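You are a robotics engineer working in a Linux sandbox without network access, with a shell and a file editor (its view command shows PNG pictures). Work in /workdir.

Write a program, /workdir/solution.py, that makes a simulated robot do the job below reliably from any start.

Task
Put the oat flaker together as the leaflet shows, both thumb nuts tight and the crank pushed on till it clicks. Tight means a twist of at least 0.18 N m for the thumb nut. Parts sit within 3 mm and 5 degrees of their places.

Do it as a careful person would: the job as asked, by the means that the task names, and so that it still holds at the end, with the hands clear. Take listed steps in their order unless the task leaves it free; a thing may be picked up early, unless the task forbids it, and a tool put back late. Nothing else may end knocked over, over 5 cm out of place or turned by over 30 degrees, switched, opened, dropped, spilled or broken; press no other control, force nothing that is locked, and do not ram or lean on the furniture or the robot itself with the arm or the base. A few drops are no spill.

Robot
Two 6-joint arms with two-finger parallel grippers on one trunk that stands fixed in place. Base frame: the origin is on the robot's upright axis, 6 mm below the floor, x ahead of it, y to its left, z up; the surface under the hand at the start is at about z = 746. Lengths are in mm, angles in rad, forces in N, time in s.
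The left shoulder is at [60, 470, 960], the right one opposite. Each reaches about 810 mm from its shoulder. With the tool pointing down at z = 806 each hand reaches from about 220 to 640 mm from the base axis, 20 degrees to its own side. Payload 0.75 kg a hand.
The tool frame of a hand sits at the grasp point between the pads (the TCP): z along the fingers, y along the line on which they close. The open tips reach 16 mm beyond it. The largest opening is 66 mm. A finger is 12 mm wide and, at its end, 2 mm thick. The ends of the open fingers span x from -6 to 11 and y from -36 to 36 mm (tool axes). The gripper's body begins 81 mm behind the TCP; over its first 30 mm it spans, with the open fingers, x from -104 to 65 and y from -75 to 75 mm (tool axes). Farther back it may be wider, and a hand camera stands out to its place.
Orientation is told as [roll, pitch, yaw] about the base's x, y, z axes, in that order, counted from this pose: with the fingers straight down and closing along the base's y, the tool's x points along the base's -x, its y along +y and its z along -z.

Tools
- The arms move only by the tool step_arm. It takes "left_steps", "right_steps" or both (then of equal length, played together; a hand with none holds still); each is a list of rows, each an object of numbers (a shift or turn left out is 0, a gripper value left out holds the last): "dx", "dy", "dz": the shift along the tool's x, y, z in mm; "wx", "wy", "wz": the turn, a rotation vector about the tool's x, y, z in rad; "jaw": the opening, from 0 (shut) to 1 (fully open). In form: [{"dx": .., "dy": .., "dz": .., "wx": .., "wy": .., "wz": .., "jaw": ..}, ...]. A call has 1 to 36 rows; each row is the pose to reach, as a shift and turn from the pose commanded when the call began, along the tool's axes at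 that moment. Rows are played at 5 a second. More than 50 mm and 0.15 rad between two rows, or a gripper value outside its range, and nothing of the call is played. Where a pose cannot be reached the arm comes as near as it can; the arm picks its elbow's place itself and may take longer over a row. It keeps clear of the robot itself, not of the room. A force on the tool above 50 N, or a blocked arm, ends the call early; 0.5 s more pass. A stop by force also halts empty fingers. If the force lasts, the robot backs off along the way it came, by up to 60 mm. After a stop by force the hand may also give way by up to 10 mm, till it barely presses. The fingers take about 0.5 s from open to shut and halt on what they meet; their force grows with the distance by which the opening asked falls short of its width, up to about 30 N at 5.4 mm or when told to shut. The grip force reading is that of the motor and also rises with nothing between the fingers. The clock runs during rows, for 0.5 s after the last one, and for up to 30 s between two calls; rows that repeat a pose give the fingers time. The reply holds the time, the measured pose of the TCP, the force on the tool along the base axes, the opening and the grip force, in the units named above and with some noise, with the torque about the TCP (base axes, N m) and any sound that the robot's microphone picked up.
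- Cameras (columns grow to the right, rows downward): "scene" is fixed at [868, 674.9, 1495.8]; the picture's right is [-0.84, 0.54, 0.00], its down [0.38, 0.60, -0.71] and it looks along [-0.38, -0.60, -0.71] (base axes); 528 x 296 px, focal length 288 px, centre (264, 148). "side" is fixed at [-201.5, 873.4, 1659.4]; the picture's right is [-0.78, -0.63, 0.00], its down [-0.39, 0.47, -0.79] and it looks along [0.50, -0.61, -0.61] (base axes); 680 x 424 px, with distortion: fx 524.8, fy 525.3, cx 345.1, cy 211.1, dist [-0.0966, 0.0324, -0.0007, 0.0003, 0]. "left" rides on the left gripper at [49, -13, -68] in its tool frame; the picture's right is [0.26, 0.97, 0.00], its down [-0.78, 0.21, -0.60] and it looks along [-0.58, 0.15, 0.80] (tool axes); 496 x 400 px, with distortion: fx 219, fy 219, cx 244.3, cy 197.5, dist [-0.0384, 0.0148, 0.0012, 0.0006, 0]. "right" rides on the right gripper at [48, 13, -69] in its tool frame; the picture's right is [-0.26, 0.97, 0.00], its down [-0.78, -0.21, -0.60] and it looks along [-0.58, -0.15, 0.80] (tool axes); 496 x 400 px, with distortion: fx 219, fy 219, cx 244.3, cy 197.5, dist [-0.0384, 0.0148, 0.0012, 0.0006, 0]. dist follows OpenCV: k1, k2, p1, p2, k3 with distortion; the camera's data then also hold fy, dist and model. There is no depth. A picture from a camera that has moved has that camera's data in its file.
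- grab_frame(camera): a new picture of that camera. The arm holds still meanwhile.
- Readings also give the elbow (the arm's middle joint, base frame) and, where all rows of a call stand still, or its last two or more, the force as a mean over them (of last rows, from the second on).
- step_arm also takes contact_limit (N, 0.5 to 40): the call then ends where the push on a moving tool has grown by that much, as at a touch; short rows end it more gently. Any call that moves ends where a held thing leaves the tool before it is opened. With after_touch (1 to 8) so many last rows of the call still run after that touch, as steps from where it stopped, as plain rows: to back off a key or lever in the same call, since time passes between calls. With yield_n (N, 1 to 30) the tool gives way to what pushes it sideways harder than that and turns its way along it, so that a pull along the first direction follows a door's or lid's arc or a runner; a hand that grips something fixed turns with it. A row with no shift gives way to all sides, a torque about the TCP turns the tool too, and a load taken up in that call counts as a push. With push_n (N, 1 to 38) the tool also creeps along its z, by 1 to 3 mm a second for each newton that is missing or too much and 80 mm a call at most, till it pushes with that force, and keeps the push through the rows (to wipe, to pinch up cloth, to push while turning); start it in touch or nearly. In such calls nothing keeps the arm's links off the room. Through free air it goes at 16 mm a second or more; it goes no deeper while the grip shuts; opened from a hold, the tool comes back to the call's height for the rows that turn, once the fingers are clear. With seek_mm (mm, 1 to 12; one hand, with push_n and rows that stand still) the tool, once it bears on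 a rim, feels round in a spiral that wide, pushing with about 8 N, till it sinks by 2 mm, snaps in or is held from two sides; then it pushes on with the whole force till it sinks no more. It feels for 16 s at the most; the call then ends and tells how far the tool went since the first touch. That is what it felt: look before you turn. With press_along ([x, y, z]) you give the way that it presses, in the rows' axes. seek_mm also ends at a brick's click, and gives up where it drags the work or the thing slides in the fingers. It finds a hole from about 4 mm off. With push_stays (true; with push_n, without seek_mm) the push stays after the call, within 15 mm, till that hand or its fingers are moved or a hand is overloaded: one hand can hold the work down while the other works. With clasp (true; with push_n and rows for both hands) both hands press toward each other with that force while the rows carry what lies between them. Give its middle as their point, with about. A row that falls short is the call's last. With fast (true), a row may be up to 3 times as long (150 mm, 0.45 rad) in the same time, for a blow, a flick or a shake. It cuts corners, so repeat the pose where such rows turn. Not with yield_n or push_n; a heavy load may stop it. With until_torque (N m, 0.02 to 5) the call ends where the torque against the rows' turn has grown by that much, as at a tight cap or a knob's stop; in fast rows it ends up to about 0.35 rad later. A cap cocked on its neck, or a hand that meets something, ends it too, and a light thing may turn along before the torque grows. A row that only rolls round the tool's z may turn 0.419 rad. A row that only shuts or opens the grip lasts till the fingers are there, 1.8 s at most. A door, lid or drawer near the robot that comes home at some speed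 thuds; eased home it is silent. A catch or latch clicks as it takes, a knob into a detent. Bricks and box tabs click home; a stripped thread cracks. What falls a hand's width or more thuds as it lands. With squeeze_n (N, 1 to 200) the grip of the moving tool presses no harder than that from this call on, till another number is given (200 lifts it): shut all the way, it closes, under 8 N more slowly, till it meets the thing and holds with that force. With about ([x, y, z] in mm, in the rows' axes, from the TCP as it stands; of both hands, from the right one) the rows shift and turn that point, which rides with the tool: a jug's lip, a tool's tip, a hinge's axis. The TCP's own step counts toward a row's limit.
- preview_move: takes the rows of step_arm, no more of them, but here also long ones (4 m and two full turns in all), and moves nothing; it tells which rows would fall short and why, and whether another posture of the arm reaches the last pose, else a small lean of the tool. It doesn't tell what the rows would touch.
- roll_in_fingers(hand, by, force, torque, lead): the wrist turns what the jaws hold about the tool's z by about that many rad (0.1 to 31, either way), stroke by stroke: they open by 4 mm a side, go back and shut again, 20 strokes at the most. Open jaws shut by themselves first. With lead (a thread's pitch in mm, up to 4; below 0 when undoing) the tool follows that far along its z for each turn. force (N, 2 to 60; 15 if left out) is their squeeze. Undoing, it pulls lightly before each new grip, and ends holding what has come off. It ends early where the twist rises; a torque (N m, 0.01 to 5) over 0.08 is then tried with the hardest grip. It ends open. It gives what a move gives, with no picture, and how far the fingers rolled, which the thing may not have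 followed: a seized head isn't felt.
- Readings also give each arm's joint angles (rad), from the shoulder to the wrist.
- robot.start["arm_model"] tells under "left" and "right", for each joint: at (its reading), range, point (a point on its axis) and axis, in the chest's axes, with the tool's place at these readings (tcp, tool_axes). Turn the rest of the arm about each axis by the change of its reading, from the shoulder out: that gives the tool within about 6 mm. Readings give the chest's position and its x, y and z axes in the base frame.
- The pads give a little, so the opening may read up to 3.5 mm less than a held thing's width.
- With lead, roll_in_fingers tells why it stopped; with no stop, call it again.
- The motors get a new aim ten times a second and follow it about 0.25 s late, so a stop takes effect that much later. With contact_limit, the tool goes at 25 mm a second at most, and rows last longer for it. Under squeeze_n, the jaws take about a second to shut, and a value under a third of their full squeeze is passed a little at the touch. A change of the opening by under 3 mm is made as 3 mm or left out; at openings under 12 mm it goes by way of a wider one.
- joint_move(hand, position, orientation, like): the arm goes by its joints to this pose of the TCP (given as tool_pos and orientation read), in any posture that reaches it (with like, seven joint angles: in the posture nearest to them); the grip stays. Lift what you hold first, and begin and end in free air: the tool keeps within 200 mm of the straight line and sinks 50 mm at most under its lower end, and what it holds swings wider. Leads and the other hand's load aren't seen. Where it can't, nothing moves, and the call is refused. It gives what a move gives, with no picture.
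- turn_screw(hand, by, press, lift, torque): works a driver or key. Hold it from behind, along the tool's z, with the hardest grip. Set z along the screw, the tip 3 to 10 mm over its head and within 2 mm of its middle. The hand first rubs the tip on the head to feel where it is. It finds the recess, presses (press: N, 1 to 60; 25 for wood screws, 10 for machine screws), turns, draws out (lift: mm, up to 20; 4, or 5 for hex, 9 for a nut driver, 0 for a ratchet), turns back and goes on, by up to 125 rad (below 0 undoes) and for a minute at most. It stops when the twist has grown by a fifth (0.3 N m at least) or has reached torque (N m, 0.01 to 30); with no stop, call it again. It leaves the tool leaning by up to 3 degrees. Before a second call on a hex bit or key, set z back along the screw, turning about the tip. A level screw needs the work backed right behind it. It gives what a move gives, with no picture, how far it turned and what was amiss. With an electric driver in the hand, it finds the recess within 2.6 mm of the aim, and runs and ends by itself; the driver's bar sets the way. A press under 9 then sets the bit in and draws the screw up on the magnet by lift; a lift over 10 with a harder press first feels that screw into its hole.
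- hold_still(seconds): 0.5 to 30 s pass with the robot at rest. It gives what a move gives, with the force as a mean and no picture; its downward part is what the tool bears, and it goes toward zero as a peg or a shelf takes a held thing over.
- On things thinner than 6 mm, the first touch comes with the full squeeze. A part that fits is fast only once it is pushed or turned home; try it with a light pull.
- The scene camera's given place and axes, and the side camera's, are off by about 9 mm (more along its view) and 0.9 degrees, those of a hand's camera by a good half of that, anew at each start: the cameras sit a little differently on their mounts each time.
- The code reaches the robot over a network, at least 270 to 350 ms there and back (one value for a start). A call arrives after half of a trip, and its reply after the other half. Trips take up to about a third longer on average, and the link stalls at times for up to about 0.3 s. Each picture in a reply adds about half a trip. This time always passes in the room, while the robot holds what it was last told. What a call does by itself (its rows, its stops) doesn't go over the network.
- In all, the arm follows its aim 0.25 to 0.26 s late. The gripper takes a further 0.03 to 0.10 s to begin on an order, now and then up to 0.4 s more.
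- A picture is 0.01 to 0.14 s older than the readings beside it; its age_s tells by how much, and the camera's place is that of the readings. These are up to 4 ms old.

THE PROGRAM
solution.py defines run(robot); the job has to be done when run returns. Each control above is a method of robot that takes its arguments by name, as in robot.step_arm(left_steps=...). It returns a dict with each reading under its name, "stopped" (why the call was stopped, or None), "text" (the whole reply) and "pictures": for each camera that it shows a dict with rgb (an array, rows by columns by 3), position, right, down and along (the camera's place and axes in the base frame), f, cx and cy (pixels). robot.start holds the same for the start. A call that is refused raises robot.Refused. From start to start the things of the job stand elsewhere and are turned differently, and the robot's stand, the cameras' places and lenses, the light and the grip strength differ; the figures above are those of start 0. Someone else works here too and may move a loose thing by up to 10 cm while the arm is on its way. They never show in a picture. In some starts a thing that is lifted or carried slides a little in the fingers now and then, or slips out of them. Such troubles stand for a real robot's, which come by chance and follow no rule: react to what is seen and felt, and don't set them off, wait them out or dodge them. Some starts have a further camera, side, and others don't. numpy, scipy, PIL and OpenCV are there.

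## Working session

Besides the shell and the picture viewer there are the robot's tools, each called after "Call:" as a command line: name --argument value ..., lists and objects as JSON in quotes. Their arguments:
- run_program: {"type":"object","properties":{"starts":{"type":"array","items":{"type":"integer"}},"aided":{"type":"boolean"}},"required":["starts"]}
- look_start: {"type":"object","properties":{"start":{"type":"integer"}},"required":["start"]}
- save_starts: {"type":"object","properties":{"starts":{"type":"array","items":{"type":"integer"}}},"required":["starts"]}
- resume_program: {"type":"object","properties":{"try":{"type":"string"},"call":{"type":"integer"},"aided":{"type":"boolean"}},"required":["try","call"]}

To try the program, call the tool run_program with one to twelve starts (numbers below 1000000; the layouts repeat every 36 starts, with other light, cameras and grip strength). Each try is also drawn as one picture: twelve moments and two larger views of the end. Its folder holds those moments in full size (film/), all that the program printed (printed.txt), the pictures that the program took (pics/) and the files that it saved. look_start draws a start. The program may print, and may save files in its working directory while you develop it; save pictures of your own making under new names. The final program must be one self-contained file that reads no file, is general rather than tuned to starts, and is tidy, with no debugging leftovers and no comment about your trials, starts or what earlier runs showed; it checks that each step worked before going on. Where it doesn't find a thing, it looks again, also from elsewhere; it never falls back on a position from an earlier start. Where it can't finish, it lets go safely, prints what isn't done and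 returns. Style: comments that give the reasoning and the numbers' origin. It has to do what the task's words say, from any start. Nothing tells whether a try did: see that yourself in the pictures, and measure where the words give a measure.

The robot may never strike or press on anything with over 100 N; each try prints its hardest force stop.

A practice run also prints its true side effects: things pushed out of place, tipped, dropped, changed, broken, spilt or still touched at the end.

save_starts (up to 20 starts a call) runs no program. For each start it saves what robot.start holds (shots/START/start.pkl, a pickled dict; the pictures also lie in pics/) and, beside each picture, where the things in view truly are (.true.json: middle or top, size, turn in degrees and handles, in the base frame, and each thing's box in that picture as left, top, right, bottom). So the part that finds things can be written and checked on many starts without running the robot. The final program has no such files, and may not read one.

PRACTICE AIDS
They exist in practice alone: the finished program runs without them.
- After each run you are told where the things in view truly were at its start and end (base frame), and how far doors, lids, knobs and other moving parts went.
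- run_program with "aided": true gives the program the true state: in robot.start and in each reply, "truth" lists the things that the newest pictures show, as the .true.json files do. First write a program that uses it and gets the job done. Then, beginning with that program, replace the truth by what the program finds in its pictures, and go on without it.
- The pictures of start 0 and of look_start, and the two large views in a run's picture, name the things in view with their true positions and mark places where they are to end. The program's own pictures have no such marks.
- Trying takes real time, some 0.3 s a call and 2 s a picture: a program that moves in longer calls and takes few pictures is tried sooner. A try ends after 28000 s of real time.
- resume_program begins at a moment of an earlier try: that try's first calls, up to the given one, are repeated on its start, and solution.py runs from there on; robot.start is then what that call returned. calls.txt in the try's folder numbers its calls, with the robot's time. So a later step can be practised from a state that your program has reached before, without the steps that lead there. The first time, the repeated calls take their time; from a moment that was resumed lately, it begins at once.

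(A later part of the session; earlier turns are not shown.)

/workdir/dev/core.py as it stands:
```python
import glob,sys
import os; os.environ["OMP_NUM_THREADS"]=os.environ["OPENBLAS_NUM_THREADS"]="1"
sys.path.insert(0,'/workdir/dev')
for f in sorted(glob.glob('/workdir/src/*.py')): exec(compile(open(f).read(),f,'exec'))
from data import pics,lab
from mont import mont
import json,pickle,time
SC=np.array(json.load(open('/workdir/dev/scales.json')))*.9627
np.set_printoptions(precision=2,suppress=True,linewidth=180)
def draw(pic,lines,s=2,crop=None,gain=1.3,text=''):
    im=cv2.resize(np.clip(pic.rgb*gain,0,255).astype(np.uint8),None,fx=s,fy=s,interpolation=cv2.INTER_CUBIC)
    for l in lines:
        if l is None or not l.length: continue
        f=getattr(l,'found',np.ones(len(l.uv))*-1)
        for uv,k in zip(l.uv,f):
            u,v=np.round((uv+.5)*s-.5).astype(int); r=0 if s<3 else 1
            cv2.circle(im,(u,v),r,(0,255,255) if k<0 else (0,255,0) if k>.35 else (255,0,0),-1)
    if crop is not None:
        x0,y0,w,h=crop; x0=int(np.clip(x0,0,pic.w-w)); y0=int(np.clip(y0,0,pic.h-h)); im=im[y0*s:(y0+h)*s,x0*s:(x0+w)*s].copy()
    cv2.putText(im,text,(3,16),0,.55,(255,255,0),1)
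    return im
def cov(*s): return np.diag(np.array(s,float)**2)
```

```bash
cd /workdir; cat src/e_parts.py src/h_room.py
```

```text
# ---------------------------------------------------------------- the kit and the hand

# The kit's sizes were measured in close pictures and are given for its largest make; all parts
# share one factor, which is estimated.  Each part's frame is as in the finished flaker: x away
# from the robot, z up, the origin under its middle.
ROD_Y, ROD_TOP = 56.0, 142.9
SADDLE, BLOCK_HIGH, CLAMP_HIGH, PLATE_HIGH = 85.5, 19.6, 16.0, 14.0
SEAT_X, SEAT_FLOOR, SHAFT = 17.5, 9.0, 4.9
SOCKET = np.array([-52., 84, 0])
BASE, BASE_HIGH = np.array([75, 100]), 24.0
TRAY, TRAY_FLOOR = np.array([163, 138]), 5.0


def mirrored(half):
    return half + [(-u, v) for u, v in half[::-1]]


def base_shape():
    s = Shape(2).prism(oblong(*BASE), X, Y, -17.8, 0).box((-75, 75), (-100, 100), (-BASE_HIGH, 0))
    for y in (ROD_Y, -ROD_Y):
        groove = [np.array([u, v + y, 0]) for u, v in oblong(55.7, 9.77)]
        for a, b in zip(groove, groove[1:] + groove[:1]):
            s.line(a, b, Z, unit(np.cross(Z, b - a)), hole=1)
        s.lathe([(2.8, 0), (2.8, ROD_TOP - 1)], y * Y).ring(y * Y + ROD_TOP * Z, 2.1)
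    s.lathe([(10.3, 0), (10.3, 21.7)], SOCKET).ring(SOCKET + 21.7 * Z, 10.3).ring(SOCKET + 21.7 * Z, 7.4, hole=1)
    return s.ring(0 * Z, 26.4, hole=1)


def side_shape():
    post = [(55.2, 110), (51.6, 115.4), (40.6, 115.4), (37, 110), (37, SADDLE)]
    s = Shape(2).prism(mirrored([(55.2, 0)] + post), X, Z, -9, 9).box((-55.2, 55.2), (-9, 9), (0, SADDLE))
    for sign in (1, -1):
        s.solid([(sign * u, y, v) for u, v in [(55.2, SADDLE)] + post for y in (-9, 9)])
    return s.ring(SADDLE * Z, 3.6, hole=1)


def block_shape():
    h, a, b = BLOCK_HIGH, SEAT_X + 5.4, SEAT_X - 5.4
    half = [(36.6, 0), (36.6, h), (a + 1.3, h), (a, h - 2), (a, SEAT_FLOOR), (b, SEAT_FLOOR), (b, h - 2), (b - 1.3, h)]
    s = Shape(1.2).prism(mirrored(half), X, Z, -9, 9).box((-36.6, 36.6), (-9, 9), (0, SEAT_FLOOR))
    for xs in ((-36.6, -a), (-b, b), (a, 36.6)):
        s.box(xs, (-9, 9), (0, h))
    return s.ring(h * Z, 3.55, hole=1).ring(0 * Z, 3.55, -Z, hole=1)


def slab_shape(a, b, h, holes):
    s = Shape(1.3).prism(oblong(a, b), X, Y, 0, h).box((-a, a), (-b, b), (0, h))
    for y, r, kind in holes:
        s.ring(y * Y + h * Z, r, hole=kind).ring(y * Y, r, -Z, hole=kind)
    return s


def roller_shape(right_end):
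    s = Shape().lathe([(17, -43.5), (17, 43.5)], axis=Y).ring(43.5 * Y, 17, Y).ring(-43.5 * Y, 17, -Y)
    s.lathe([(SHAFT, 43.5), (SHAFT, 67.4)], axis=Y).ring(67.4 * Y, SHAFT, Y)
    return s.lathe([(SHAFT, -right_end), (SHAFT, -43.5)], axis=Y).ring(-right_end * Y, SHAFT, -Y)


def crank_shape():
    """The origin is at the mouth of the hub."""
    s = Shape(1.2).lathe([(10.8, -24), (10.8, 0)], axis=Y).ring(0 * Y, 10.8, Y).ring(-24 * Y, 10.8, -Y)
    s.prism([(-6.8, -79.6), (6.8, -79.6), (6.8, -10), (-6.8, -10)], X, Z, 19.4, 23.8)
    s.box((-6.8, 6.8), (-23.8, -19.4), (-79.6, 0)).ring(0 * Y, 5.3, Y, hole=1)
    return s.lathe([(10.8, -65), (10.8, -25)], -72 * Z, Y).ring(-72 * Z - 65.6 * Y, 9.8, -Y)


def hopper_shape():
    s = Shape(2).lathe([(16, 0), (16, 16), (48, 63), (48, 86)]).ring(0 * Z, 16, -Z)
    return s.ring(86 * Z, 48).ring(86 * Z, 45.3, hole=1)


def lid_shape():
    s = Shape().lathe([(50, 8), (50, 15)]).ring(8 * Z, 50, -Z).ring(15 * Z, 50).lathe([(43, 0), (43, 8)])
    return s.lathe([(8, 15), (8, 26)]).lathe([(12, 26), (12, 37)]).ring(26 * Z, 12, -Z).ring(38 * Z, 11)


def tray_shape(holders):
    a, b = TRAY
    s = Shape(4).prism([(a, 10 - b), (a, b - 10), (a - 10, b), (10 - a, b), (-a, b - 10), (-a, 10 - b),
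                        (10 - a, -b), (a - 10, -b)], X, Y, 1, 10).box((-a, a), (-b, b), (0, TRAY_FLOOR))
    for sign in (1, -1):
        s.box(((a - 6) * sign, a * sign), (-b, b), (0, 11)).box((-a, a), ((b - 6) * sign, b * sign), (0, 11))
    for x, y, r, h in holders:
        s.solid(np.array([x, y, 0]) + np.r_[r * circle(Z, 8), r * circle(Z, 8) + h * Z])
    return s


SHAPES = {kind: shape.done(12 if "tray" in kind else 5) for kind, shape in {
    "base": base_shape(), "side": side_shape(), "block": block_shape(), "crank": crank_shape(),
    "clamp": slab_shape(36.5, 9, CLAMP_HIGH, [(0, 3.57, 1)]), "hopper": hopper_shape(), "lid": lid_shape(),
    "plate": slab_shape(26.9, 74.9, PLATE_HIGH, [(0, 16.85, 2), (ROD_Y, 3.8, 1), (-ROD_Y, 3.8, 1)]),
    "long roller": roller_shape(91.4), "short roller": roller_shape(67.4),
    "nut": Shape(1).lathe([(7.8, 0), (7.8, 5)]).lathe([(12.5, 5), (12.5, 18)]).ring(5 * Z, 12.5, -Z)
    .ring(18 * Z, 12.5).ring(18 * Z, 3.05, hole=1).ring(0 * Z, 7.8, -Z).ring(0 * Z, 3.05, -Z, hole=1),
    "cup": Shape().lathe([(24, 0), (27.9, 52)]).ring(0 * Z, 24, -Z).ring(52 * Z, 27.9).ring(52 * Z, 24.8, hole=2),
    "brush": Shape().lathe([(6.5, 0), (6.5, 22), (7.8, 45), (7, 78), (7, 90), (10, 115)])
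    .ring(115 * Z, 10).ring(0 * Z, 6.5, -Z).band(78, 7).band(90, 7),
    "left tray": tray_shape([(-27, 22, 11, 27), (93.5, 40.5, 3, 36), (93.5, 100, 3, 36)]),
    "right tray": tray_shape([(95, 72, 21, 20)] + [(x, y, 10, 24) for x in (-120, -46) for y in (-9, 99)]),
}.items()}

# kg, from the volumes and materials
MASS = {"side": .12, "block": .03, "clamp": .03, "plate": .07, "nut": .05, "cup": .06, "brush": .015,
        "long roller": .3, "short roller": .3, "crank": .1, "hopper": .15, "lid": .07}


# The turns after which a part is as before: an axis, and into how many equal steps (0: any turn).
SYMMETRY = {"side": (Z, 2), "block": (Z, 2), "clamp": (Z, 2), "plate": (Z, 2), "nut": (Z, 0), "cup": (Z, 0),
            "brush": (Z, 0), "hopper": (Z, 0), "lid": (Z, 0), "long roller": (Y, 0), "short roller": (Y, 0),
            "crank": (Z, 1)}


def turned(T, axis, steps):
    return T @ np.array([pose(R=rot(a * axis)) for a in np.linspace(0, 2 * math.pi, steps or 24, endpoint=False)])


# How a part lies when laid out (the crank flat, nuts also aslant on a tray's rim), and how
# else it may after a fall: turns from upright, in degrees.
LAID_OUT = {"crank": [-90 * Y], "nut": [0 * X, 35 * X]}
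FALLEN = {"side": [90 * X, 90 * Y], "block": [90 * X, 180 * X], "clamp": [90 * X], "nut": [90 * X, 180 * X],
          "cup": [86 * X, 180 * X], "brush": [89 * X], "hopper": [57 * X, 90 * X, 180 * X],
          "lid": [149 * X, 180 * X], "crank": [90 * Y]}


def rests(kind, size, fallen=False):
    """The ways in which a part can lie: its pose over a spot, and the yaws that differ."""
    shape, (axis, steps), found = SHAPES[kind], SYMMETRY[kind], []
    for turn in LAID_OUT.get(kind, [0 * X]) + FALLEN.get(kind, []) * fallen:
        R = rot(turn * DEG)
        foot = np.r_[(R @ shape.middle)[:2], (shape.hull @ R[2]).min()]
        step = min(30 * DEG, 9 / shape.radius)
        period = 2 * math.pi if abs(R[2] @ axis) < .99 else 2 * math.pi / steps if steps else step
        found.append((pose(-foot * size, R), np.arange(0, period, step)))
    return found


def square_rests(kind, size):
    return [(rest, yaws) for rest, yaws in rests(kind, size, True) if np.abs(rest[2, :3]).max() > .99]


def tipped(T, centre, turn):
    return pose(centre, rot(turn)) @ shifted(T, -centre)


def levelled(kind, T):
    """A part's pose after it has tipped onto its nearest face."""
    ups = np.concatenate([turned(rest, *SYMMETRY[kind])[:, 2, :3] for rest, _ in square_rests(kind, 1)])
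    up = T[:3, :3] @ ups[np.argmax(ups @ T[2, :3])]
    return tipped(T, carry(T, SHAPES[kind].middle), unit(np.cross(up, Z)) * math.acos(min(1, up[2])))


def upright(kind, T):
    return T[2, :3] @ rests(kind, 1)[0][0][2, :3] > .7


# Parts that look much alike on another face: the height of the axis along x, and the turns about it in degrees.
TWINS = {"nut": (11.5, [180]), "cup": (26, [180]), "clamp": (CLAMP_HIGH / 2, [90, -90]),
         "block": (BLOCK_HIGH / 2, [90, -90, 180])}


def finger_pose(sign, opening):
    return pose(sign * opening / 2 * Y, np.diag([1., sign, 1]))


# A finger in the tool frame, y counted from the inside of its tip.  The fingers part by 5
# degrees from the tips back.  The three edges are those that the hand's camera always sees.
TIP_FAR, TIP_NEAR, TIP_BACK = np.array([-1.6, 0, 16.3]), np.array([8.1, 0, 16.3]), np.array([8.1, 2.1, 16.3])
PAD = np.array([3.2, 0, 11])  # the middle of what grips: the fingers touch near their tips
INNER_END, OUTER_END = np.array([-22.1, 5.6, -40.6]), np.array([14.6, 15.8, -15.6])
FINGER = (Shape().solid([TIP_FAR, TIP_NEAR, TIP_BACK, TIP_FAR + 2.1 * Y, OUTER_END, (-13, 15.8, -15.6), INNER_END,
                         (19, 5.2, -36), (19, 25, -36), (-22, 27, -40.6)])
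          .solid([(x, y, z) for y in (6, 28) for x, z in [(-22, -40), (19, -35), (27, -41), (31, -49), (29, -56),
                                                          (21, -80), (-21, -80), (-25, -54)]]).done())
# the rail, the motor and wrist, the housing on the far side and the camera
PALM = (Shape().box((-22, 22), (-76, 76), (-107, -79)).box((-35, 35), (-34, 34), (-230, -107))
        .box((-120, -35), (-23, 23), (-146, -98)).box((20, 65), (-24, 24), (-95, -71)).done(10))
# The robot's own deck, which overhangs the table when the robot stands close, and the arms' feet on it.
DECK = (Shape().box((-200, 185), (-610, 610), (785, 835)).box((0, 145), (405, 535), (835, 1000))
        .box((0, 145), (-535, -405), (835, 1000)).done(500))


def open_fingers():
    s = Shape(1).box((0, 1), (0, 1), (-200, -199))
    for sign in (1, -1):
        for a, b in ((TIP_FAR, INNER_END), (TIP_BACK, OUTER_END), (TIP_FAR, TIP_NEAR)):
            s.line(*carry(finger_pose(sign, 66), [a, b]), -Z, Z)
    return s.done()


# ---------------------------------------------------------------- keeping clear

# Seen from the flaker's base, which stands square to the table: the table top, the wall some
# 590 mm to the right, and the leaflet, whose foot is 150 to 200 mm behind and which leans back.
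LEAFLET = 158
FURNITURE = (Shape().box((-900, 900), (-900, 1200), (-200, -BASE_HIGH))
             .box((-900, 900), (-900, -555), (-200, 900))
             .solid([(x, y, z) for y in (-305, 280) for x, z in ((LEAFLET, -24), (265, 270), (500, 270), (500, -24))])
             .done(500))
PARKED = {hand: pose((340, 376 * SIDE[hand], 1070), FINGERS_DOWN) for hand in HANDS}
LIMB = 38.0  # the radius of forearm and elbow
HAND_POINTS = np.r_[PALM.bones[::5], [(0, sign * y, z) for sign in (1, -1) for y, z in ((36, 16), (49, -16), (60, -40))]]


def apart(a, poses, size, b, T, other_size, cap):
    """How far shape a, in each of the poses, stays from shape b at T; at most `cap`."""
    result = np.full(len(poses), float(cap))
    near = (np.linalg.norm(carry(poses, a.middle[None] * size)[:, 0] - carry(T, b.middle * other_size), axis=1)
            < a.radius * size + b.radius * other_size + cap)
    if near.any():
        within = inv(T) @ poses[near]
        result[near] = b.nearest(carry(within, a.bones * size) / other_size, cap)
        if b not in (FURNITURE, DECK):
            result[near] = np.minimum(result[near], a.nearest(carry(inv(within), b.bones * other_size) / size, cap))
    return result


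def forearm(hand, tools):
    """Points from the wrist to the elbow, for each tool pose."""
    q = joints_for(hand, tools)
    out = UPPER_ARM[0] * np.cos(q[:, 1]) + UPPER_ARM[2] * np.sin(q[:, 1])
    up = UPPER_ARM[2] * np.cos(q[:, 1]) - UPPER_ARM[0] * np.sin(q[:, 1])
    elbow = SHOULDER[hand] + np.c_[out * np.cos(q[:, 0]), out * np.sin(q[:, 0]), up]
    wrist = tools[:, :3, 3] - HAND * tools[:, :3, 2]
    return wrist[:, None] + np.linspace(0, 1, 9)[:, None] * (elbow - wrist)[:, None]


def strain(hand, tools, slack=False):
    """How awkward each tool pose is for that arm: 0 is easy, and infinity out of the question."""
    q = joints_for(hand, tools)
    room = np.minimum(q - LOWEST, HIGHEST - q)
    # At 0.2 rad the elbow is straight and at 0 the wrist is; near there small moves take large turns.
    # An upper arm that leans back puts the elbow out toward the wall.
    least = np.stack([q[..., 2] - .46, q[..., 4] - .17, room[..., 3:].min(-1) - .1, q[..., 1] + .4,
                      2 * room[..., 1] - .13], -1)
    cost = (np.clip(1 - least / [.45, .35, .3, .3, .3], 0, None) ** 2 * [2, 1.5, 1, 1, 1]).sum(-1) + .1 * q[..., 3] ** 2
    return np.where((least > -.06 * slack).all(-1), cost, np.inf)


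class Room:
    """Tells how much room a hand and its load have."""

    def __init__(self, belief):
        self.belief = belief
        self.frame = None  # where the base stood at first
        self.behind = 0.0  # how much further back than the least the leaflet is taken to stand
        self.unseen = 170.0  # while parts are sought, all up to this height over the table counts as taken
        self.barred = []  # the hands and tool poses to which no way was found
        self.shyness = 5.0  # how far the robot keeps the hand, as it reads it, from its own deck

    @property
    def table(self):
        return self.frame[2, 3] - BASE_HIGH * self.belief.size

    @staticmethod
    def hand_shapes(opening):
        """Each with its pose in the tool frame and a margin: the palm's shape is known less well."""
        return [(FINGER, finger_pose(sign, opening), 0) for sign in (1, -1)] + [(PALM, np.eye(4), 4)]

    def things(self, but=()):
        """Each thing that stands in the room, as shape, pose and size."""
        found = [(b.shape, b.T, self.belief.size) for b in self.belief.bodies if b not in but and not b.hand]
        if self.frame is not None:
            found.append((FURNITURE, self.frame @ pose((self.behind, 0, BASE_HIGH * (1 - self.belief.size))), 1))
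        return found + [(DECK, np.eye(4), 1)]

    def make_way(self, bodies):
        """Where these parts lie, the leaflet can't be."""
        backs = [carry(inv(self.frame) @ body.T, body.shape.hull)[:, 0].max() for body in bodies]
        self.behind = max([0] + [back + 25 - LEAFLET for back in backs])

    def beside(self, tools, opening, things, cap):
        """The least gap between the gripper and these things, for each tool pose."""
        return np.min([np.full(len(tools), float(cap))] + [
            apart(shape, tools @ T, 1, *thing, cap + margin) - margin
            for shape, T, margin in self.hand_shapes(opening) for thing in things], 0)

    def leeway(self, hand, tools, opening):
        """Above 0 for each true tool pose that the robot, going by its readings, will take to be clear of itself."""
        deck, result, q = self.things()[-1:], np.full(len(tools), 99.0), joints_for(hand, tools)
        near = (self.beside(tools, opening, deck, 60) < 60) & np.isfinite(q).all(1)
        if near.any():
            read = np.array([tool_at(hand, true - self.belief.error(hand, true)) for true in q[near]])
            result[near] = 3 * (self.beside(read, opening, deck, 60) - self.shyness)
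        return result

    def clearance(self, hand, tools, opening, load=None, but=(), cap=20, alone=False):
        """The least gap about the whole arm and its load, for each tool pose; alone: with the other arm parked."""
        belief, tools, things = self.belief, np.reshape(tools, (-1, 4, 4)), self.things(but)
        there = PARKED[OTHER[hand]] if alone else belief.tool(OTHER[hand])
        # the other hand's place is less sure than that of the things, and it sways
        neighbours = [(shape, there @ T, 1) for shape, T, _ in self.hand_shapes(belief.jaws[OTHER[hand]])]
        gaps = [self.beside(tools, opening, things, cap), self.beside(tools, opening, neighbours, cap + 12) - 12]
        if load:
            gaps += [apart(load.shape, tools @ load.T, belief.size, *thing, cap) for thing in things + neighbours]
        own, others = forearm(hand, tools), forearm(OTHER[hand], there[None])[0]
        hands = carry(tools, HAND_POINTS)
        for a, b, thick in ((own, others, 2 * LIMB), (hands, others, LIMB), (own, carry(there, HAND_POINTS), LIMB)):
            gaps.append(np.linalg.norm(a[:, :, None] - b, axis=-1).min((1, 2)) - thick - 25)
        gaps += [shape.nearest(carry(inv(T), own) / size, LIMB + cap) - LIMB for shape, T, size in things]
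        gaps.append(self.leeway(hand, tools, opening))
        if self.unseen and self.frame is not None:
            gaps.append(hands[..., 2].min(1) - self.table - self.unseen)
        return np.nan_to_num(np.min(gaps, 0), nan=-99)

    def free(self, shape, T, but=(), cap=20):
        """The gap about a part at T, lifted a little off what it stands on."""
        return min(apart(shape, shifted(T, 3 * Z)[None], self.belief.size, *thing, cap)[0]
                   for thing in self.things(but) if thing[0] is not FURNITURE)
```

```bash
cd /workdir; python dev/sh.py 046_start62 165,168,169,170,171,172 1 3
```

```text
(no output)
```

View /workdir/dev/m.png

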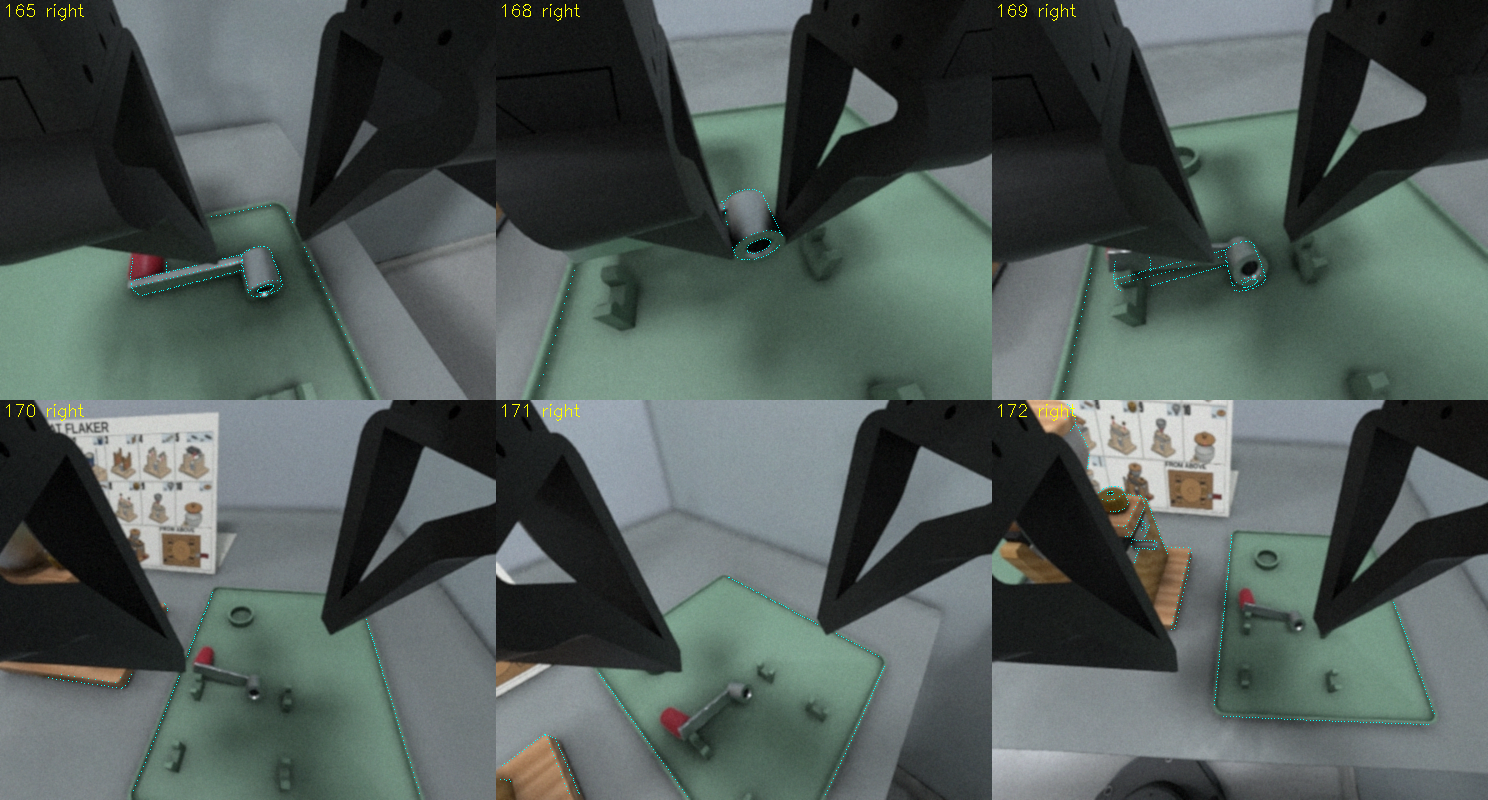

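```bash
cd /workdir; cat src/j_scout.py
```

```text
# ---------------------------------------------------------------- seeing the work

# On which side of the base each kind of part is laid out, and how many there are.
KIT = {"side": ("left", 2), "plate": ("left", 1), "cup": ("left", 1), "clamp": ("left", 2), "block": ("left", 2),
       "nut": ("left", 2), "brush": ("left", 1), "lid": ("right", 1), "hopper": ("right", 1),
       "long roller": ("right", 1), "short roller": ("right", 1), "crank": ("right", 1)}


def girth(corners, tool):
    """The width of the convex hull of these corners between the fingers, at the height of the pads."""
    across, up = corners @ tool[:3, 1], corners[:, 2] - carry(tool, PAD)[2]
    up -= np.clip(0, up.min() + 2, up.max() - 2)
    share = up[up > 0, None] / (up[up > 0, None] - up[up <= 0])
    return np.ptp(across[up > 0, None] * (1 - share) + across[up <= 0] * share)


class Scout:
    """Finds the base, the trays and the parts, and keeps the belief about them fresh."""

    def __init__(self, belief, room, arms):
        self.belief, self.room, self.arms = belief, room, arms
        self.base, self.seated = None, dict.fromkeys(HANDS, 0)
        self.lost_at, self.strayed = None, False  # where something was last missed, and whether the base was

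    def of_kind(self, *kinds):
        return [body for body in self.belief.bodies if body.kind in kinds]

    @property
    def trays(self):
        return self.of_kind("left tray", "right tray")

    @property
    def flaker(self):
        return [self.base] + [body for body in self.belief.bodies if body.fitted]

    @property
    def loose(self):
        return [body for body in self.of_kind(*KIT) if not body.fitted and not body.hand]

    def lacks(self, kind):
        return len(self.of_kind(kind)) < KIT[kind][1]

    def on_base(self, point):
        return carry(self.base.T, np.multiply(point, self.belief.size))

    def floor_under(self, points):
        """The height of the table, a tray's floor or the base under each point."""
        size, height = self.belief.size, np.zeros(len(points))
        for body, half, high in [(tray, TRAY, TRAY_FLOOR) for tray in self.trays] + [(self.base, BASE, BASE_HIGH)]:
            height[(np.abs(carry(inv(body.T), points)[:, :2]) < half * size).all(1)] = high
        return self.base.T[2, 3] + (height - BASE_HIGH) * size

    def straddle(self, tools, openings):
        """How low the fingertips reach, under 18 mm above the table, where they have a tray's edge between them."""
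        middles = tools[:, :3, 3] + TIP_NEAR[2] * tools[:, :3, 2]
        floors = [self.floor_under(middles + np.c_[sign * openings / 2] * tools[:, :3, 1]) for sign in (1, 0, -1)]
        return (np.ptp(floors, axis=0) > 1) * np.maximum(self.room.table + 18 - middles[:, 2], 0)

    def check_seat(self, arm, pic):
        """The open fingers in the picture tell how the camera sits on the hand."""
        belief, hand = self.belief, arm.hand
        if self.seated[hand] < 3 and arm.width > 65.5:
            M, H = belief.sight(hand, arm.tool, belief.tool_rows(hand), sized=False)
            P = H @ belief.P @ H.T
            # the black fingers have inner edges too, which might be taken for their outline
            rough = Match(pic.silhouette(), open_fingers(), M, 1.0, P + belief.FLOOR / 4, tries=8)
            match = Match(pic, open_fingers(), rough.T, 1.0, P / 400 + belief.FLOOR / 4)
            if match.share > .65 and rough.surprise < 5:
                belief.accept(match, M, H, 1.0)
                self.seated[hand] += 1

    def refresh(self, arm, pic, body, *extras):
        """Takes in a body if the picture shows it where it is expected or, clearly better, within a further doubt.

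        Gives True if so, False if it is plainly not there, and None if the picture can't tell.
        """
        usual, first = LOOKS[body.kind][2], self.belief.match(arm.hand, pic, body)

        def worth(match):
            fair = match.share > .7 * usual and match.length > (45 if match.seen > .2 else 450) and match.surprise < 5
            return match.all_round * min(1, 1.2 * match.length / max(first.length, 1)) if fair else -1

        best, doubt = first, np.zeros(6)
        for extra in extras if body.hand or first.seen > .4 or first.length > 450 else ():
            if worth(best) < .9 * usual:
                match = self.belief.match(arm.hand, pic, body, extra, tries=8)
                if worth(match) > worth(best) + .12:
                    best, doubt = match, extra
        if worth(best) >= 0:
            self.belief.loosen(body, doubt)
            self.belief.take(arm.hand, body, best)
            return True
        least = .5 if first.seen > .6 and first.length > 60 else .15 if first.seen > .4 and first.length > 150 else 0
        return False if first.all_round < least * usual else None

    def track_flaker(self, arm, pic, body):
        """The flaker stands loose, so where a large part of it isn't as expected, the whole may have slid."""
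        slid = (7, 7, .1, .001, .001, .07)
        match = self.belief.match(arm.hand, pic, body, slid, tries=8)
        if match.share > .55 and match.all_round > .45 and match.seen > .35 and match.length > 250 and match.surprise < 5:
            self.belief.jolt(self.flaker, slid)
            self.belief.take(arm.hand, body, match)
            return True
        return False

    def find_flaker(self, arm):
        """Seeks the base from above, up to 140 mm from where it was."""
        belief, start = self.belief, self.base.T
        for turn, tilt in ((0, 20), (-.7, 25), (.5, 10), (-.3, 40)):
            for view in self.outlook(arm, self.base.T[:3, 3], 380, turn, tilt, bare=True):
                rough = view.guesses("base", np.eye(4), spots_about(start, (140, 140), 7),
                                     yaw_of(start) + np.arange(-54, 55, 6) * DEG, np.ones_like(view.colour["warm"]))
                for T in distinct(self.base.shape, rough, 8) + [start]:
                    motion = T @ inv(self.base.T)
                    for body in self.flaker:
                        body.T = motion @ body.T
                    if self.track_flaker(arm, view.pic, self.base):
                        self.strayed = False
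                        return
        raise Trouble("the base is not to be seen")

    def glance(self, arm):
        """A picture, with the camera's place checked against the flaker's large parts."""
        pic, marks = arm.look(), [body for body in self.flaker if body.kind in ("base", "side", "plate")]
        self.check_seat(arm, pic)
        seen = [self.refresh(arm, pic, body) for body in marks]
        if not any([there or self.track_flaker(arm, pic, body) for body, there in zip(marks, seen)]):
            matches = [self.belief.match(arm.hand, pic, body) for body in marks]
            length, found = sum(m.length for m in matches), sum(m.length * m.share for m in matches)
            self.strayed |= seen[0] is False or length > 500 and found < .22 * length
        return pic

    def review(self, arm, pic):
        """Checks the loose things near the camera, which may have been shoved or turned; forgets those that are gone."""
        eye = self.belief.camera(arm.hand)[:3, 3]
        for body in sorted(self.trays + self.loose, key=lambda b: -b.shape.radius):
            if np.linalg.norm(body.T[:3, 3] - eye) < 300 + body.shape.radius:
                if self.refresh(arm, pic, body, (8, 8, 2, .01, .01, .04), (5, 5, 3, .05, .05, .25)) is False:
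                    self.forget(body)

    def confirm(self):
        if self.lost_at is not None or self.strayed:
            raise Trouble("things are not where they were")

    def forget(self, body):
        self.lost_at = self.belief.where(body)[:3, 3]
        self.belief.bodies.remove(body)

    def find_base(self):
        arm, belief = self.arms["right"], self.belief
        for x, y in ((370, -85), (300, -130), (340, -20), (400, -200), (450, -150), (300, -60)):
            arm.travel(pose((x, y, 1070), leaning(.3, 20 * DEG)))
            pic = arm.look()
            self.check_seat(arm, pic)
            view = View(belief, "right", pic)
            # the table is at about 746, give or take the robot's stand and the uncorrected arm
            rough = view.guesses("base", np.eye(4), spots_about(pose((490, -60, 760)), (200, 240), 8),
                                 np.arange(-24, 25, 6) * DEG, view.unexplained())
            P = np.diag(np.square((12, 12, 20, .05, .05, .06)))
            matches = [view.match(SHAPES["base"], T, P) for T in distinct(SHAPES["base"], rough, 6)]
            for match in sorted(matches, key=lambda m: -m.share):
                if match.share > .5 and match.seen > .6 and view.paint("base", match) > .6:
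                    T = view.camera @ match.T
                    self.base = belief.add(Body("base", level(T[:3, 3], yaw_of(T))), (40, 40, 30, .0005, .0005, .15))
                    belief.take("right", self.base, match)
                    self.room.frame = self.base.T
                    return
        raise Trouble("the base is not to be seen")

    def calibrate(self, arm):
        """Views of the base from several sides tell the joints' zero errors apart from the base's place."""
        self.arms[OTHER[arm.hand]].park()
        inward, good, self.room.unseen = -SIDE[arm.hand], 0, 170
        for turn, tilt, roll in ((0, 25, 0), (.7, 5, 0), (-.8, 35, 0), (-.2, 55, 1.3), (.3, 45, -1), (-.4, 15, .5),
                                 (0, 40, 0), (.5, 25, 0)):
            arm.view(self.on_base((0, 0, 40)), 215, turn * inward, tilt * DEG, roll * inward)
            pic = arm.look()
            self.check_seat(arm, pic)
            match = self.belief.match(arm.hand, pic, self.base, tries=4 if good > 1 else 12)
            if match.share > .52 and match.seen > .5:
                self.belief.take(arm.hand, self.base, match)
                self.room.frame = self.base.T
                good += 1
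            if good >= 5:
                return
        if good < 3:
            raise Trouble(f"the {arm.hand} camera can't make out the base")

    def green_oblong(self, views, side):
        """The tray's pose on that side of the base that covers most green and least bare table, and how much."""
        step, half = 5, 90
        centre = self.room.frame @ pose((60, side * 500, -BASE_HIGH))
        spots = spots_about(centre, (step * half,) * 2, step) + TRAY_FLOOR * Z
        votes, voters = np.zeros(len(spots)), np.full(len(spots), 1e-3)
        for view in views:
            points = carry(view.back, spots)
            shown = view.shows(points, view.robot)
            votes += shown * view.lookup(view.colour["green"] - .7 * view.colour["pale"], points)
            voters += shown
        plan, best = (votes / voters).reshape(2 * half + 1, -1).astype(np.float32), (-np.inf, None)
        box = tuple(round(length * self.belief.size / step) for length in 2 * TRAY[::-1])
        for degrees in range(-88, 90, 2):
            askew = cv2.warpAffine(plan, cv2.getRotationMatrix2D((half, half), -degrees, 1), plan.shape)
            _, most, _, (v, u) = cv2.minMaxLoc(cv2.blur(askew, box, borderType=cv2.BORDER_CONSTANT))
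            if most > best[0]:
                best = most, centre @ level(0 * Z, degrees * DEG) @ pose(step * np.array([u - half, v - half, 0]))
        return best

    def seek_tray(self, views, hand):
        """Takes in that side's tray if the views bear it out; gives where it most likely is."""
        kind = hand + " tray"
        if self.of_kind(kind):
            return self.of_kind(kind)[0].T
        cover, T = self.green_oblong(views, SIDE[hand])
        sighting = Sighting(kind, T, (6, 6, 1.5, .004, .004, .03), views)
        if cover > .3 and sighting.merit > .55:
            self.belief.add(Body(kind, sighting.T), (2, 2, 1, .003, .003, .008))
        return T if cover > .15 else self.room.frame @ pose((-30, SIDE[hand] * 320, -BASE_HIGH))

    def seek(self, views, kind, fallen):
        """Finds as many parts of a kind as are missing, on the table and the trays; gives the doubtful ones."""
        # small parts may stand aslant on a tray's rim
        shape, lean = SHAPES[kind], .2 if kind in ("nut", "cup") else .1 if fallen else .05
        spread, hunches = (4, 4, 3, lean, lean, .15), []
        for view in views[::-1]:
            if not self.lacks(kind):
                break
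            if (kind, fallen) not in view.leads:
                under = level(view.camera[:3, 3] + 100 * view.camera[:3, 2])
                spots = spots_about(under, (340, 340), 4 if shape.radius < 40 else 6)
                # the cradles hold the rollers 4 mm above the floor
                spots[:, 2] = self.floor_under(spots) + 4 * ("roller" in kind)
                reach = np.min([np.linalg.norm(spots - SHOULDER[hand], axis=1) for hand in HANDS], 0)
                spots = spots[(carry(inv(self.room.frame), spots)[:, 0] > -240) & (reach < 810)]
                free = view.unexplained([self.base] * fallen)
                rough = [guess for rest, yaws in rests(kind, self.belief.size, fallen)
                         for guess in view.guesses(kind, rest, spots, yaws, free)]
                view.leads[kind, fallen] = [T for T in distinct(shape, rough, 8 if fallen else 5)
                                            if Sighting(kind, T, spread, [view]).merit > .3]
            order = sorted(views, key=lambda other: other is not view)
            sightings = [Sighting(kind, T, spread, order) for T in view.leads[kind, fallen]]
            # some parts look much the same upside down, which is far less likely
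            for best in sorted(sightings, key=lambda s: -s.merit - .15 * upright(kind, s.T)):
                if best.merit > .4 and self.lacks(kind) and self.room.free(shape, best.T, self.trays) > -3:
                    if best.merit > .72:
                        self.admit(best, order)
                    else:
                        hunches.append(best)
        return hunches

    def admit(self, sighting, views):
        """Pictures tell a small part's tilt poorly, so it counts as lying flat unless it plainly leans, as on a rim."""
        kind, middle = sighting.kind, carry(sighting.T, SHAPES[sighting.kind].middle)
        beyond = [(np.abs(carry(inv(tray.T), middle)[:2]) - TRAY * self.belief.size).max() for tray in self.trays]
        by_rim = any(abs(distance + 3) < SHAPES[kind].radius + 6 for distance in beyond)
        flat = Sighting(kind, levelled(kind, sighting.T), (4, 4, 3, .01, .01, .1), views)
        if flat.merit > sighting.merit - (.12 if by_rim else .3):
            self.reconsider(self.belief.add(Body(kind, flat.T), (3, 3, 2, .015, .015, .05)), views)
        else:
            self.belief.add(Body(kind, sighting.T), (3, 3, 2, .12, .12, .05))

    def reconsider(self, body, views, tool=None, width=0.0):
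        """Says whether the views, and the width that was felt with the tool there, show a part to lie on another face."""
        if body.kind not in TWINS:
            return False
        kind, size, (height, turns) = body.kind, self.belief.size, TWINS[body.kind]
        twins = [body.T @ tipped(np.eye(4), height * size * Z, turn * DEG * X) for turn in turns]
        twins = [body.T] + [T for T in twins if np.linalg.norm(gap(levelled(kind, T), T)[3:]) < .5]
        sightings = [Sighting(kind, T, (2, 2, 2, .03, .03, .05), views, [body]) for T in twins]
        # a part that is gripped askew seems wider than it is, but none seems narrower
        excess = [0 if tool is None else width - girth(carry(T, body.shape.hull * size), tool) for T in twins]
        felt = np.interp(excess, (-1.6, -.8, .6, 1.2), (.3, 1.25, 1.25, 1))
        best = np.argmax([max(s.proof + 50, 10) * fit * (1 + .1 * upright(kind, s.T) + .03 * (s is sightings[0]))
                          for s, fit in zip(sightings, felt)])
        LOG('TWINS', kind, best, [int(s.proof) for s in sightings], felt)
        if best:
            body.T = sightings[best].T
            self.belief.open(body, (3, 3, 2, .015, .015, .15))
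        return best > 0

    def outlook(self, arm, point, distance, turn, tilt, bare=False):
        """A view of the point from above all that is not yet found, in a list; none if there is no way.

        Unless it is `bare`, what is known is checked in it.
        """
        self.room.unseen = 50 + max([SHAPES[kind].high[2] for kind in filter(self.lacks, KIT)] + [210 * bare])
        try:
            arm.view(point, distance, yaw_of(self.room.frame) - arm.heading(point) + SIDE[arm.hand] * turn, tilt * DEG)
        except NoWay:
            return []
        finally:
            self.room.unseen = 0
        pic = arm.look() if bare else self.glance(arm)
        if not bare:
            self.review(arm, pic)
        return [View(self.belief, arm.hand, pic)]

    def survey(self, hand, kinds, near=None):
        """Looks about a point, or that side's tray, till no part of these kinds is missing; says if none is."""
        arm, views, inspected = self.arms[hand], [], []
        self.arms[OTHER[hand]].park()
        outlooks = [(-100, -70, -.3, 0), (-100, 100, .2, 0), (80, 100, .4, 10), (80, -70, -.4, 10), (-10, 10, .9, 25),
                    (-10, 10, -.8, 25), (-170, 10, 0, -10), (170, 10, 0, 15), (-20, -170, -.6, 5), (-20, 200, .6, 5)]
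        if near is not None:
            outlooks = [(0, 0, -.4, 5), (0, 0, .6, 15)] + outlooks
        for i, (ahead, out, turn, tilt) in enumerate(outlooks):
            tray = self.seek_tray(views if i >= 4 else [], hand)
            point = (tray[:3, 3] if near is None else near) + self.room.frame[:3, :3] @ [ahead, SIDE[hand] * out, 0]
            views = views[-5:] + self.outlook(arm, point, 300, turn, tilt)
            if i >= 3:
                self.seek_tray(views, hand)
            if i < 1 or i < 6 and not self.of_kind(hand + " tray"):
                continue
            fallen = near is not None or i >= 7
            hunches = [hunch for kind in kinds for hunch in self.seek(views, kind, fallen)]
            for hunch in sorted(hunches, key=lambda h: -h.merit):
                point = hunch.T[:3, 3]
                if (self.lacks(hunch.kind) and self.room.free(SHAPES[hunch.kind], hunch.T, self.trays) > -3
                        and len(inspected) < i + 2 and all(np.linalg.norm(point - p) > 25 for p in inspected)):
                    inspected.append(point)
                    close = self.outlook(arm, point, 190, -.5, 5) + self.outlook(arm, point, 190, .5, 15)
                    for kind in kinds:
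                        self.seek(close, kind, fallen)
            if not any(map(self.lacks, kinds)):
                return True
        return False

    def find_again(self):
        """Seeks what is missing: first where something was lost, then about the trays and the base."""
        places = [(KIT[kind][0], None) for kind in filter(self.lacks, KIT)][:1]
        if self.lost_at is not None and len(self.trays) == 2:
            places.insert(0, ("left" if self.lost_at[1] > 0 else "right", np.r_[self.lost_at[:2], self.room.table]))
        places += [(hand, self.on_base(-BASE_HIGH * Z)) for hand in HANDS] + [(hand, None) for hand in HANDS]
        for hand, near in places:
            if any(map(self.lacks, KIT)):
                self.survey(hand, list(filter(self.lacks, KIT)), near)
        self.lost_at = None

    def watch(self, arm, body):
        """Takes an idle arm's camera to where it best sees a part on the flaker, from its own side or the front."""
        T, size, camera = self.belief.where(body), self.belief.size, self.belief.camera(arm.hand)
        covers = [(shape, inv(camera @ U), scale) for shape, U, scale, _ in self.belief.covers(arm.hand, [body])]
        # what matters is the end of the part that goes in first
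        points = body.shape.filling[np.argsort(np.linalg.norm(body.shape.filling, axis=1))[:40]]
        points = carry(T, points * size)

        def toll(place):
            hidden = [shape.hides(carry(back, place[:3, 3]) / scale, carry(back, points) / scale)
                      for shape, back, scale in covers]
            return 5 * np.any(hidden, 0).mean()

        turn = yaw_of(self.base.T) - SIDE[arm.hand] * 65 * DEG - arm.heading(T[:3, 3])
        with contextlib.suppress(NoWay):
            arm.view(.8 * T[:3, 3] + .2 * self.base.T[:3, 3], 170 + body.shape.radius, turn, 45 * DEG, toll=toll)
```

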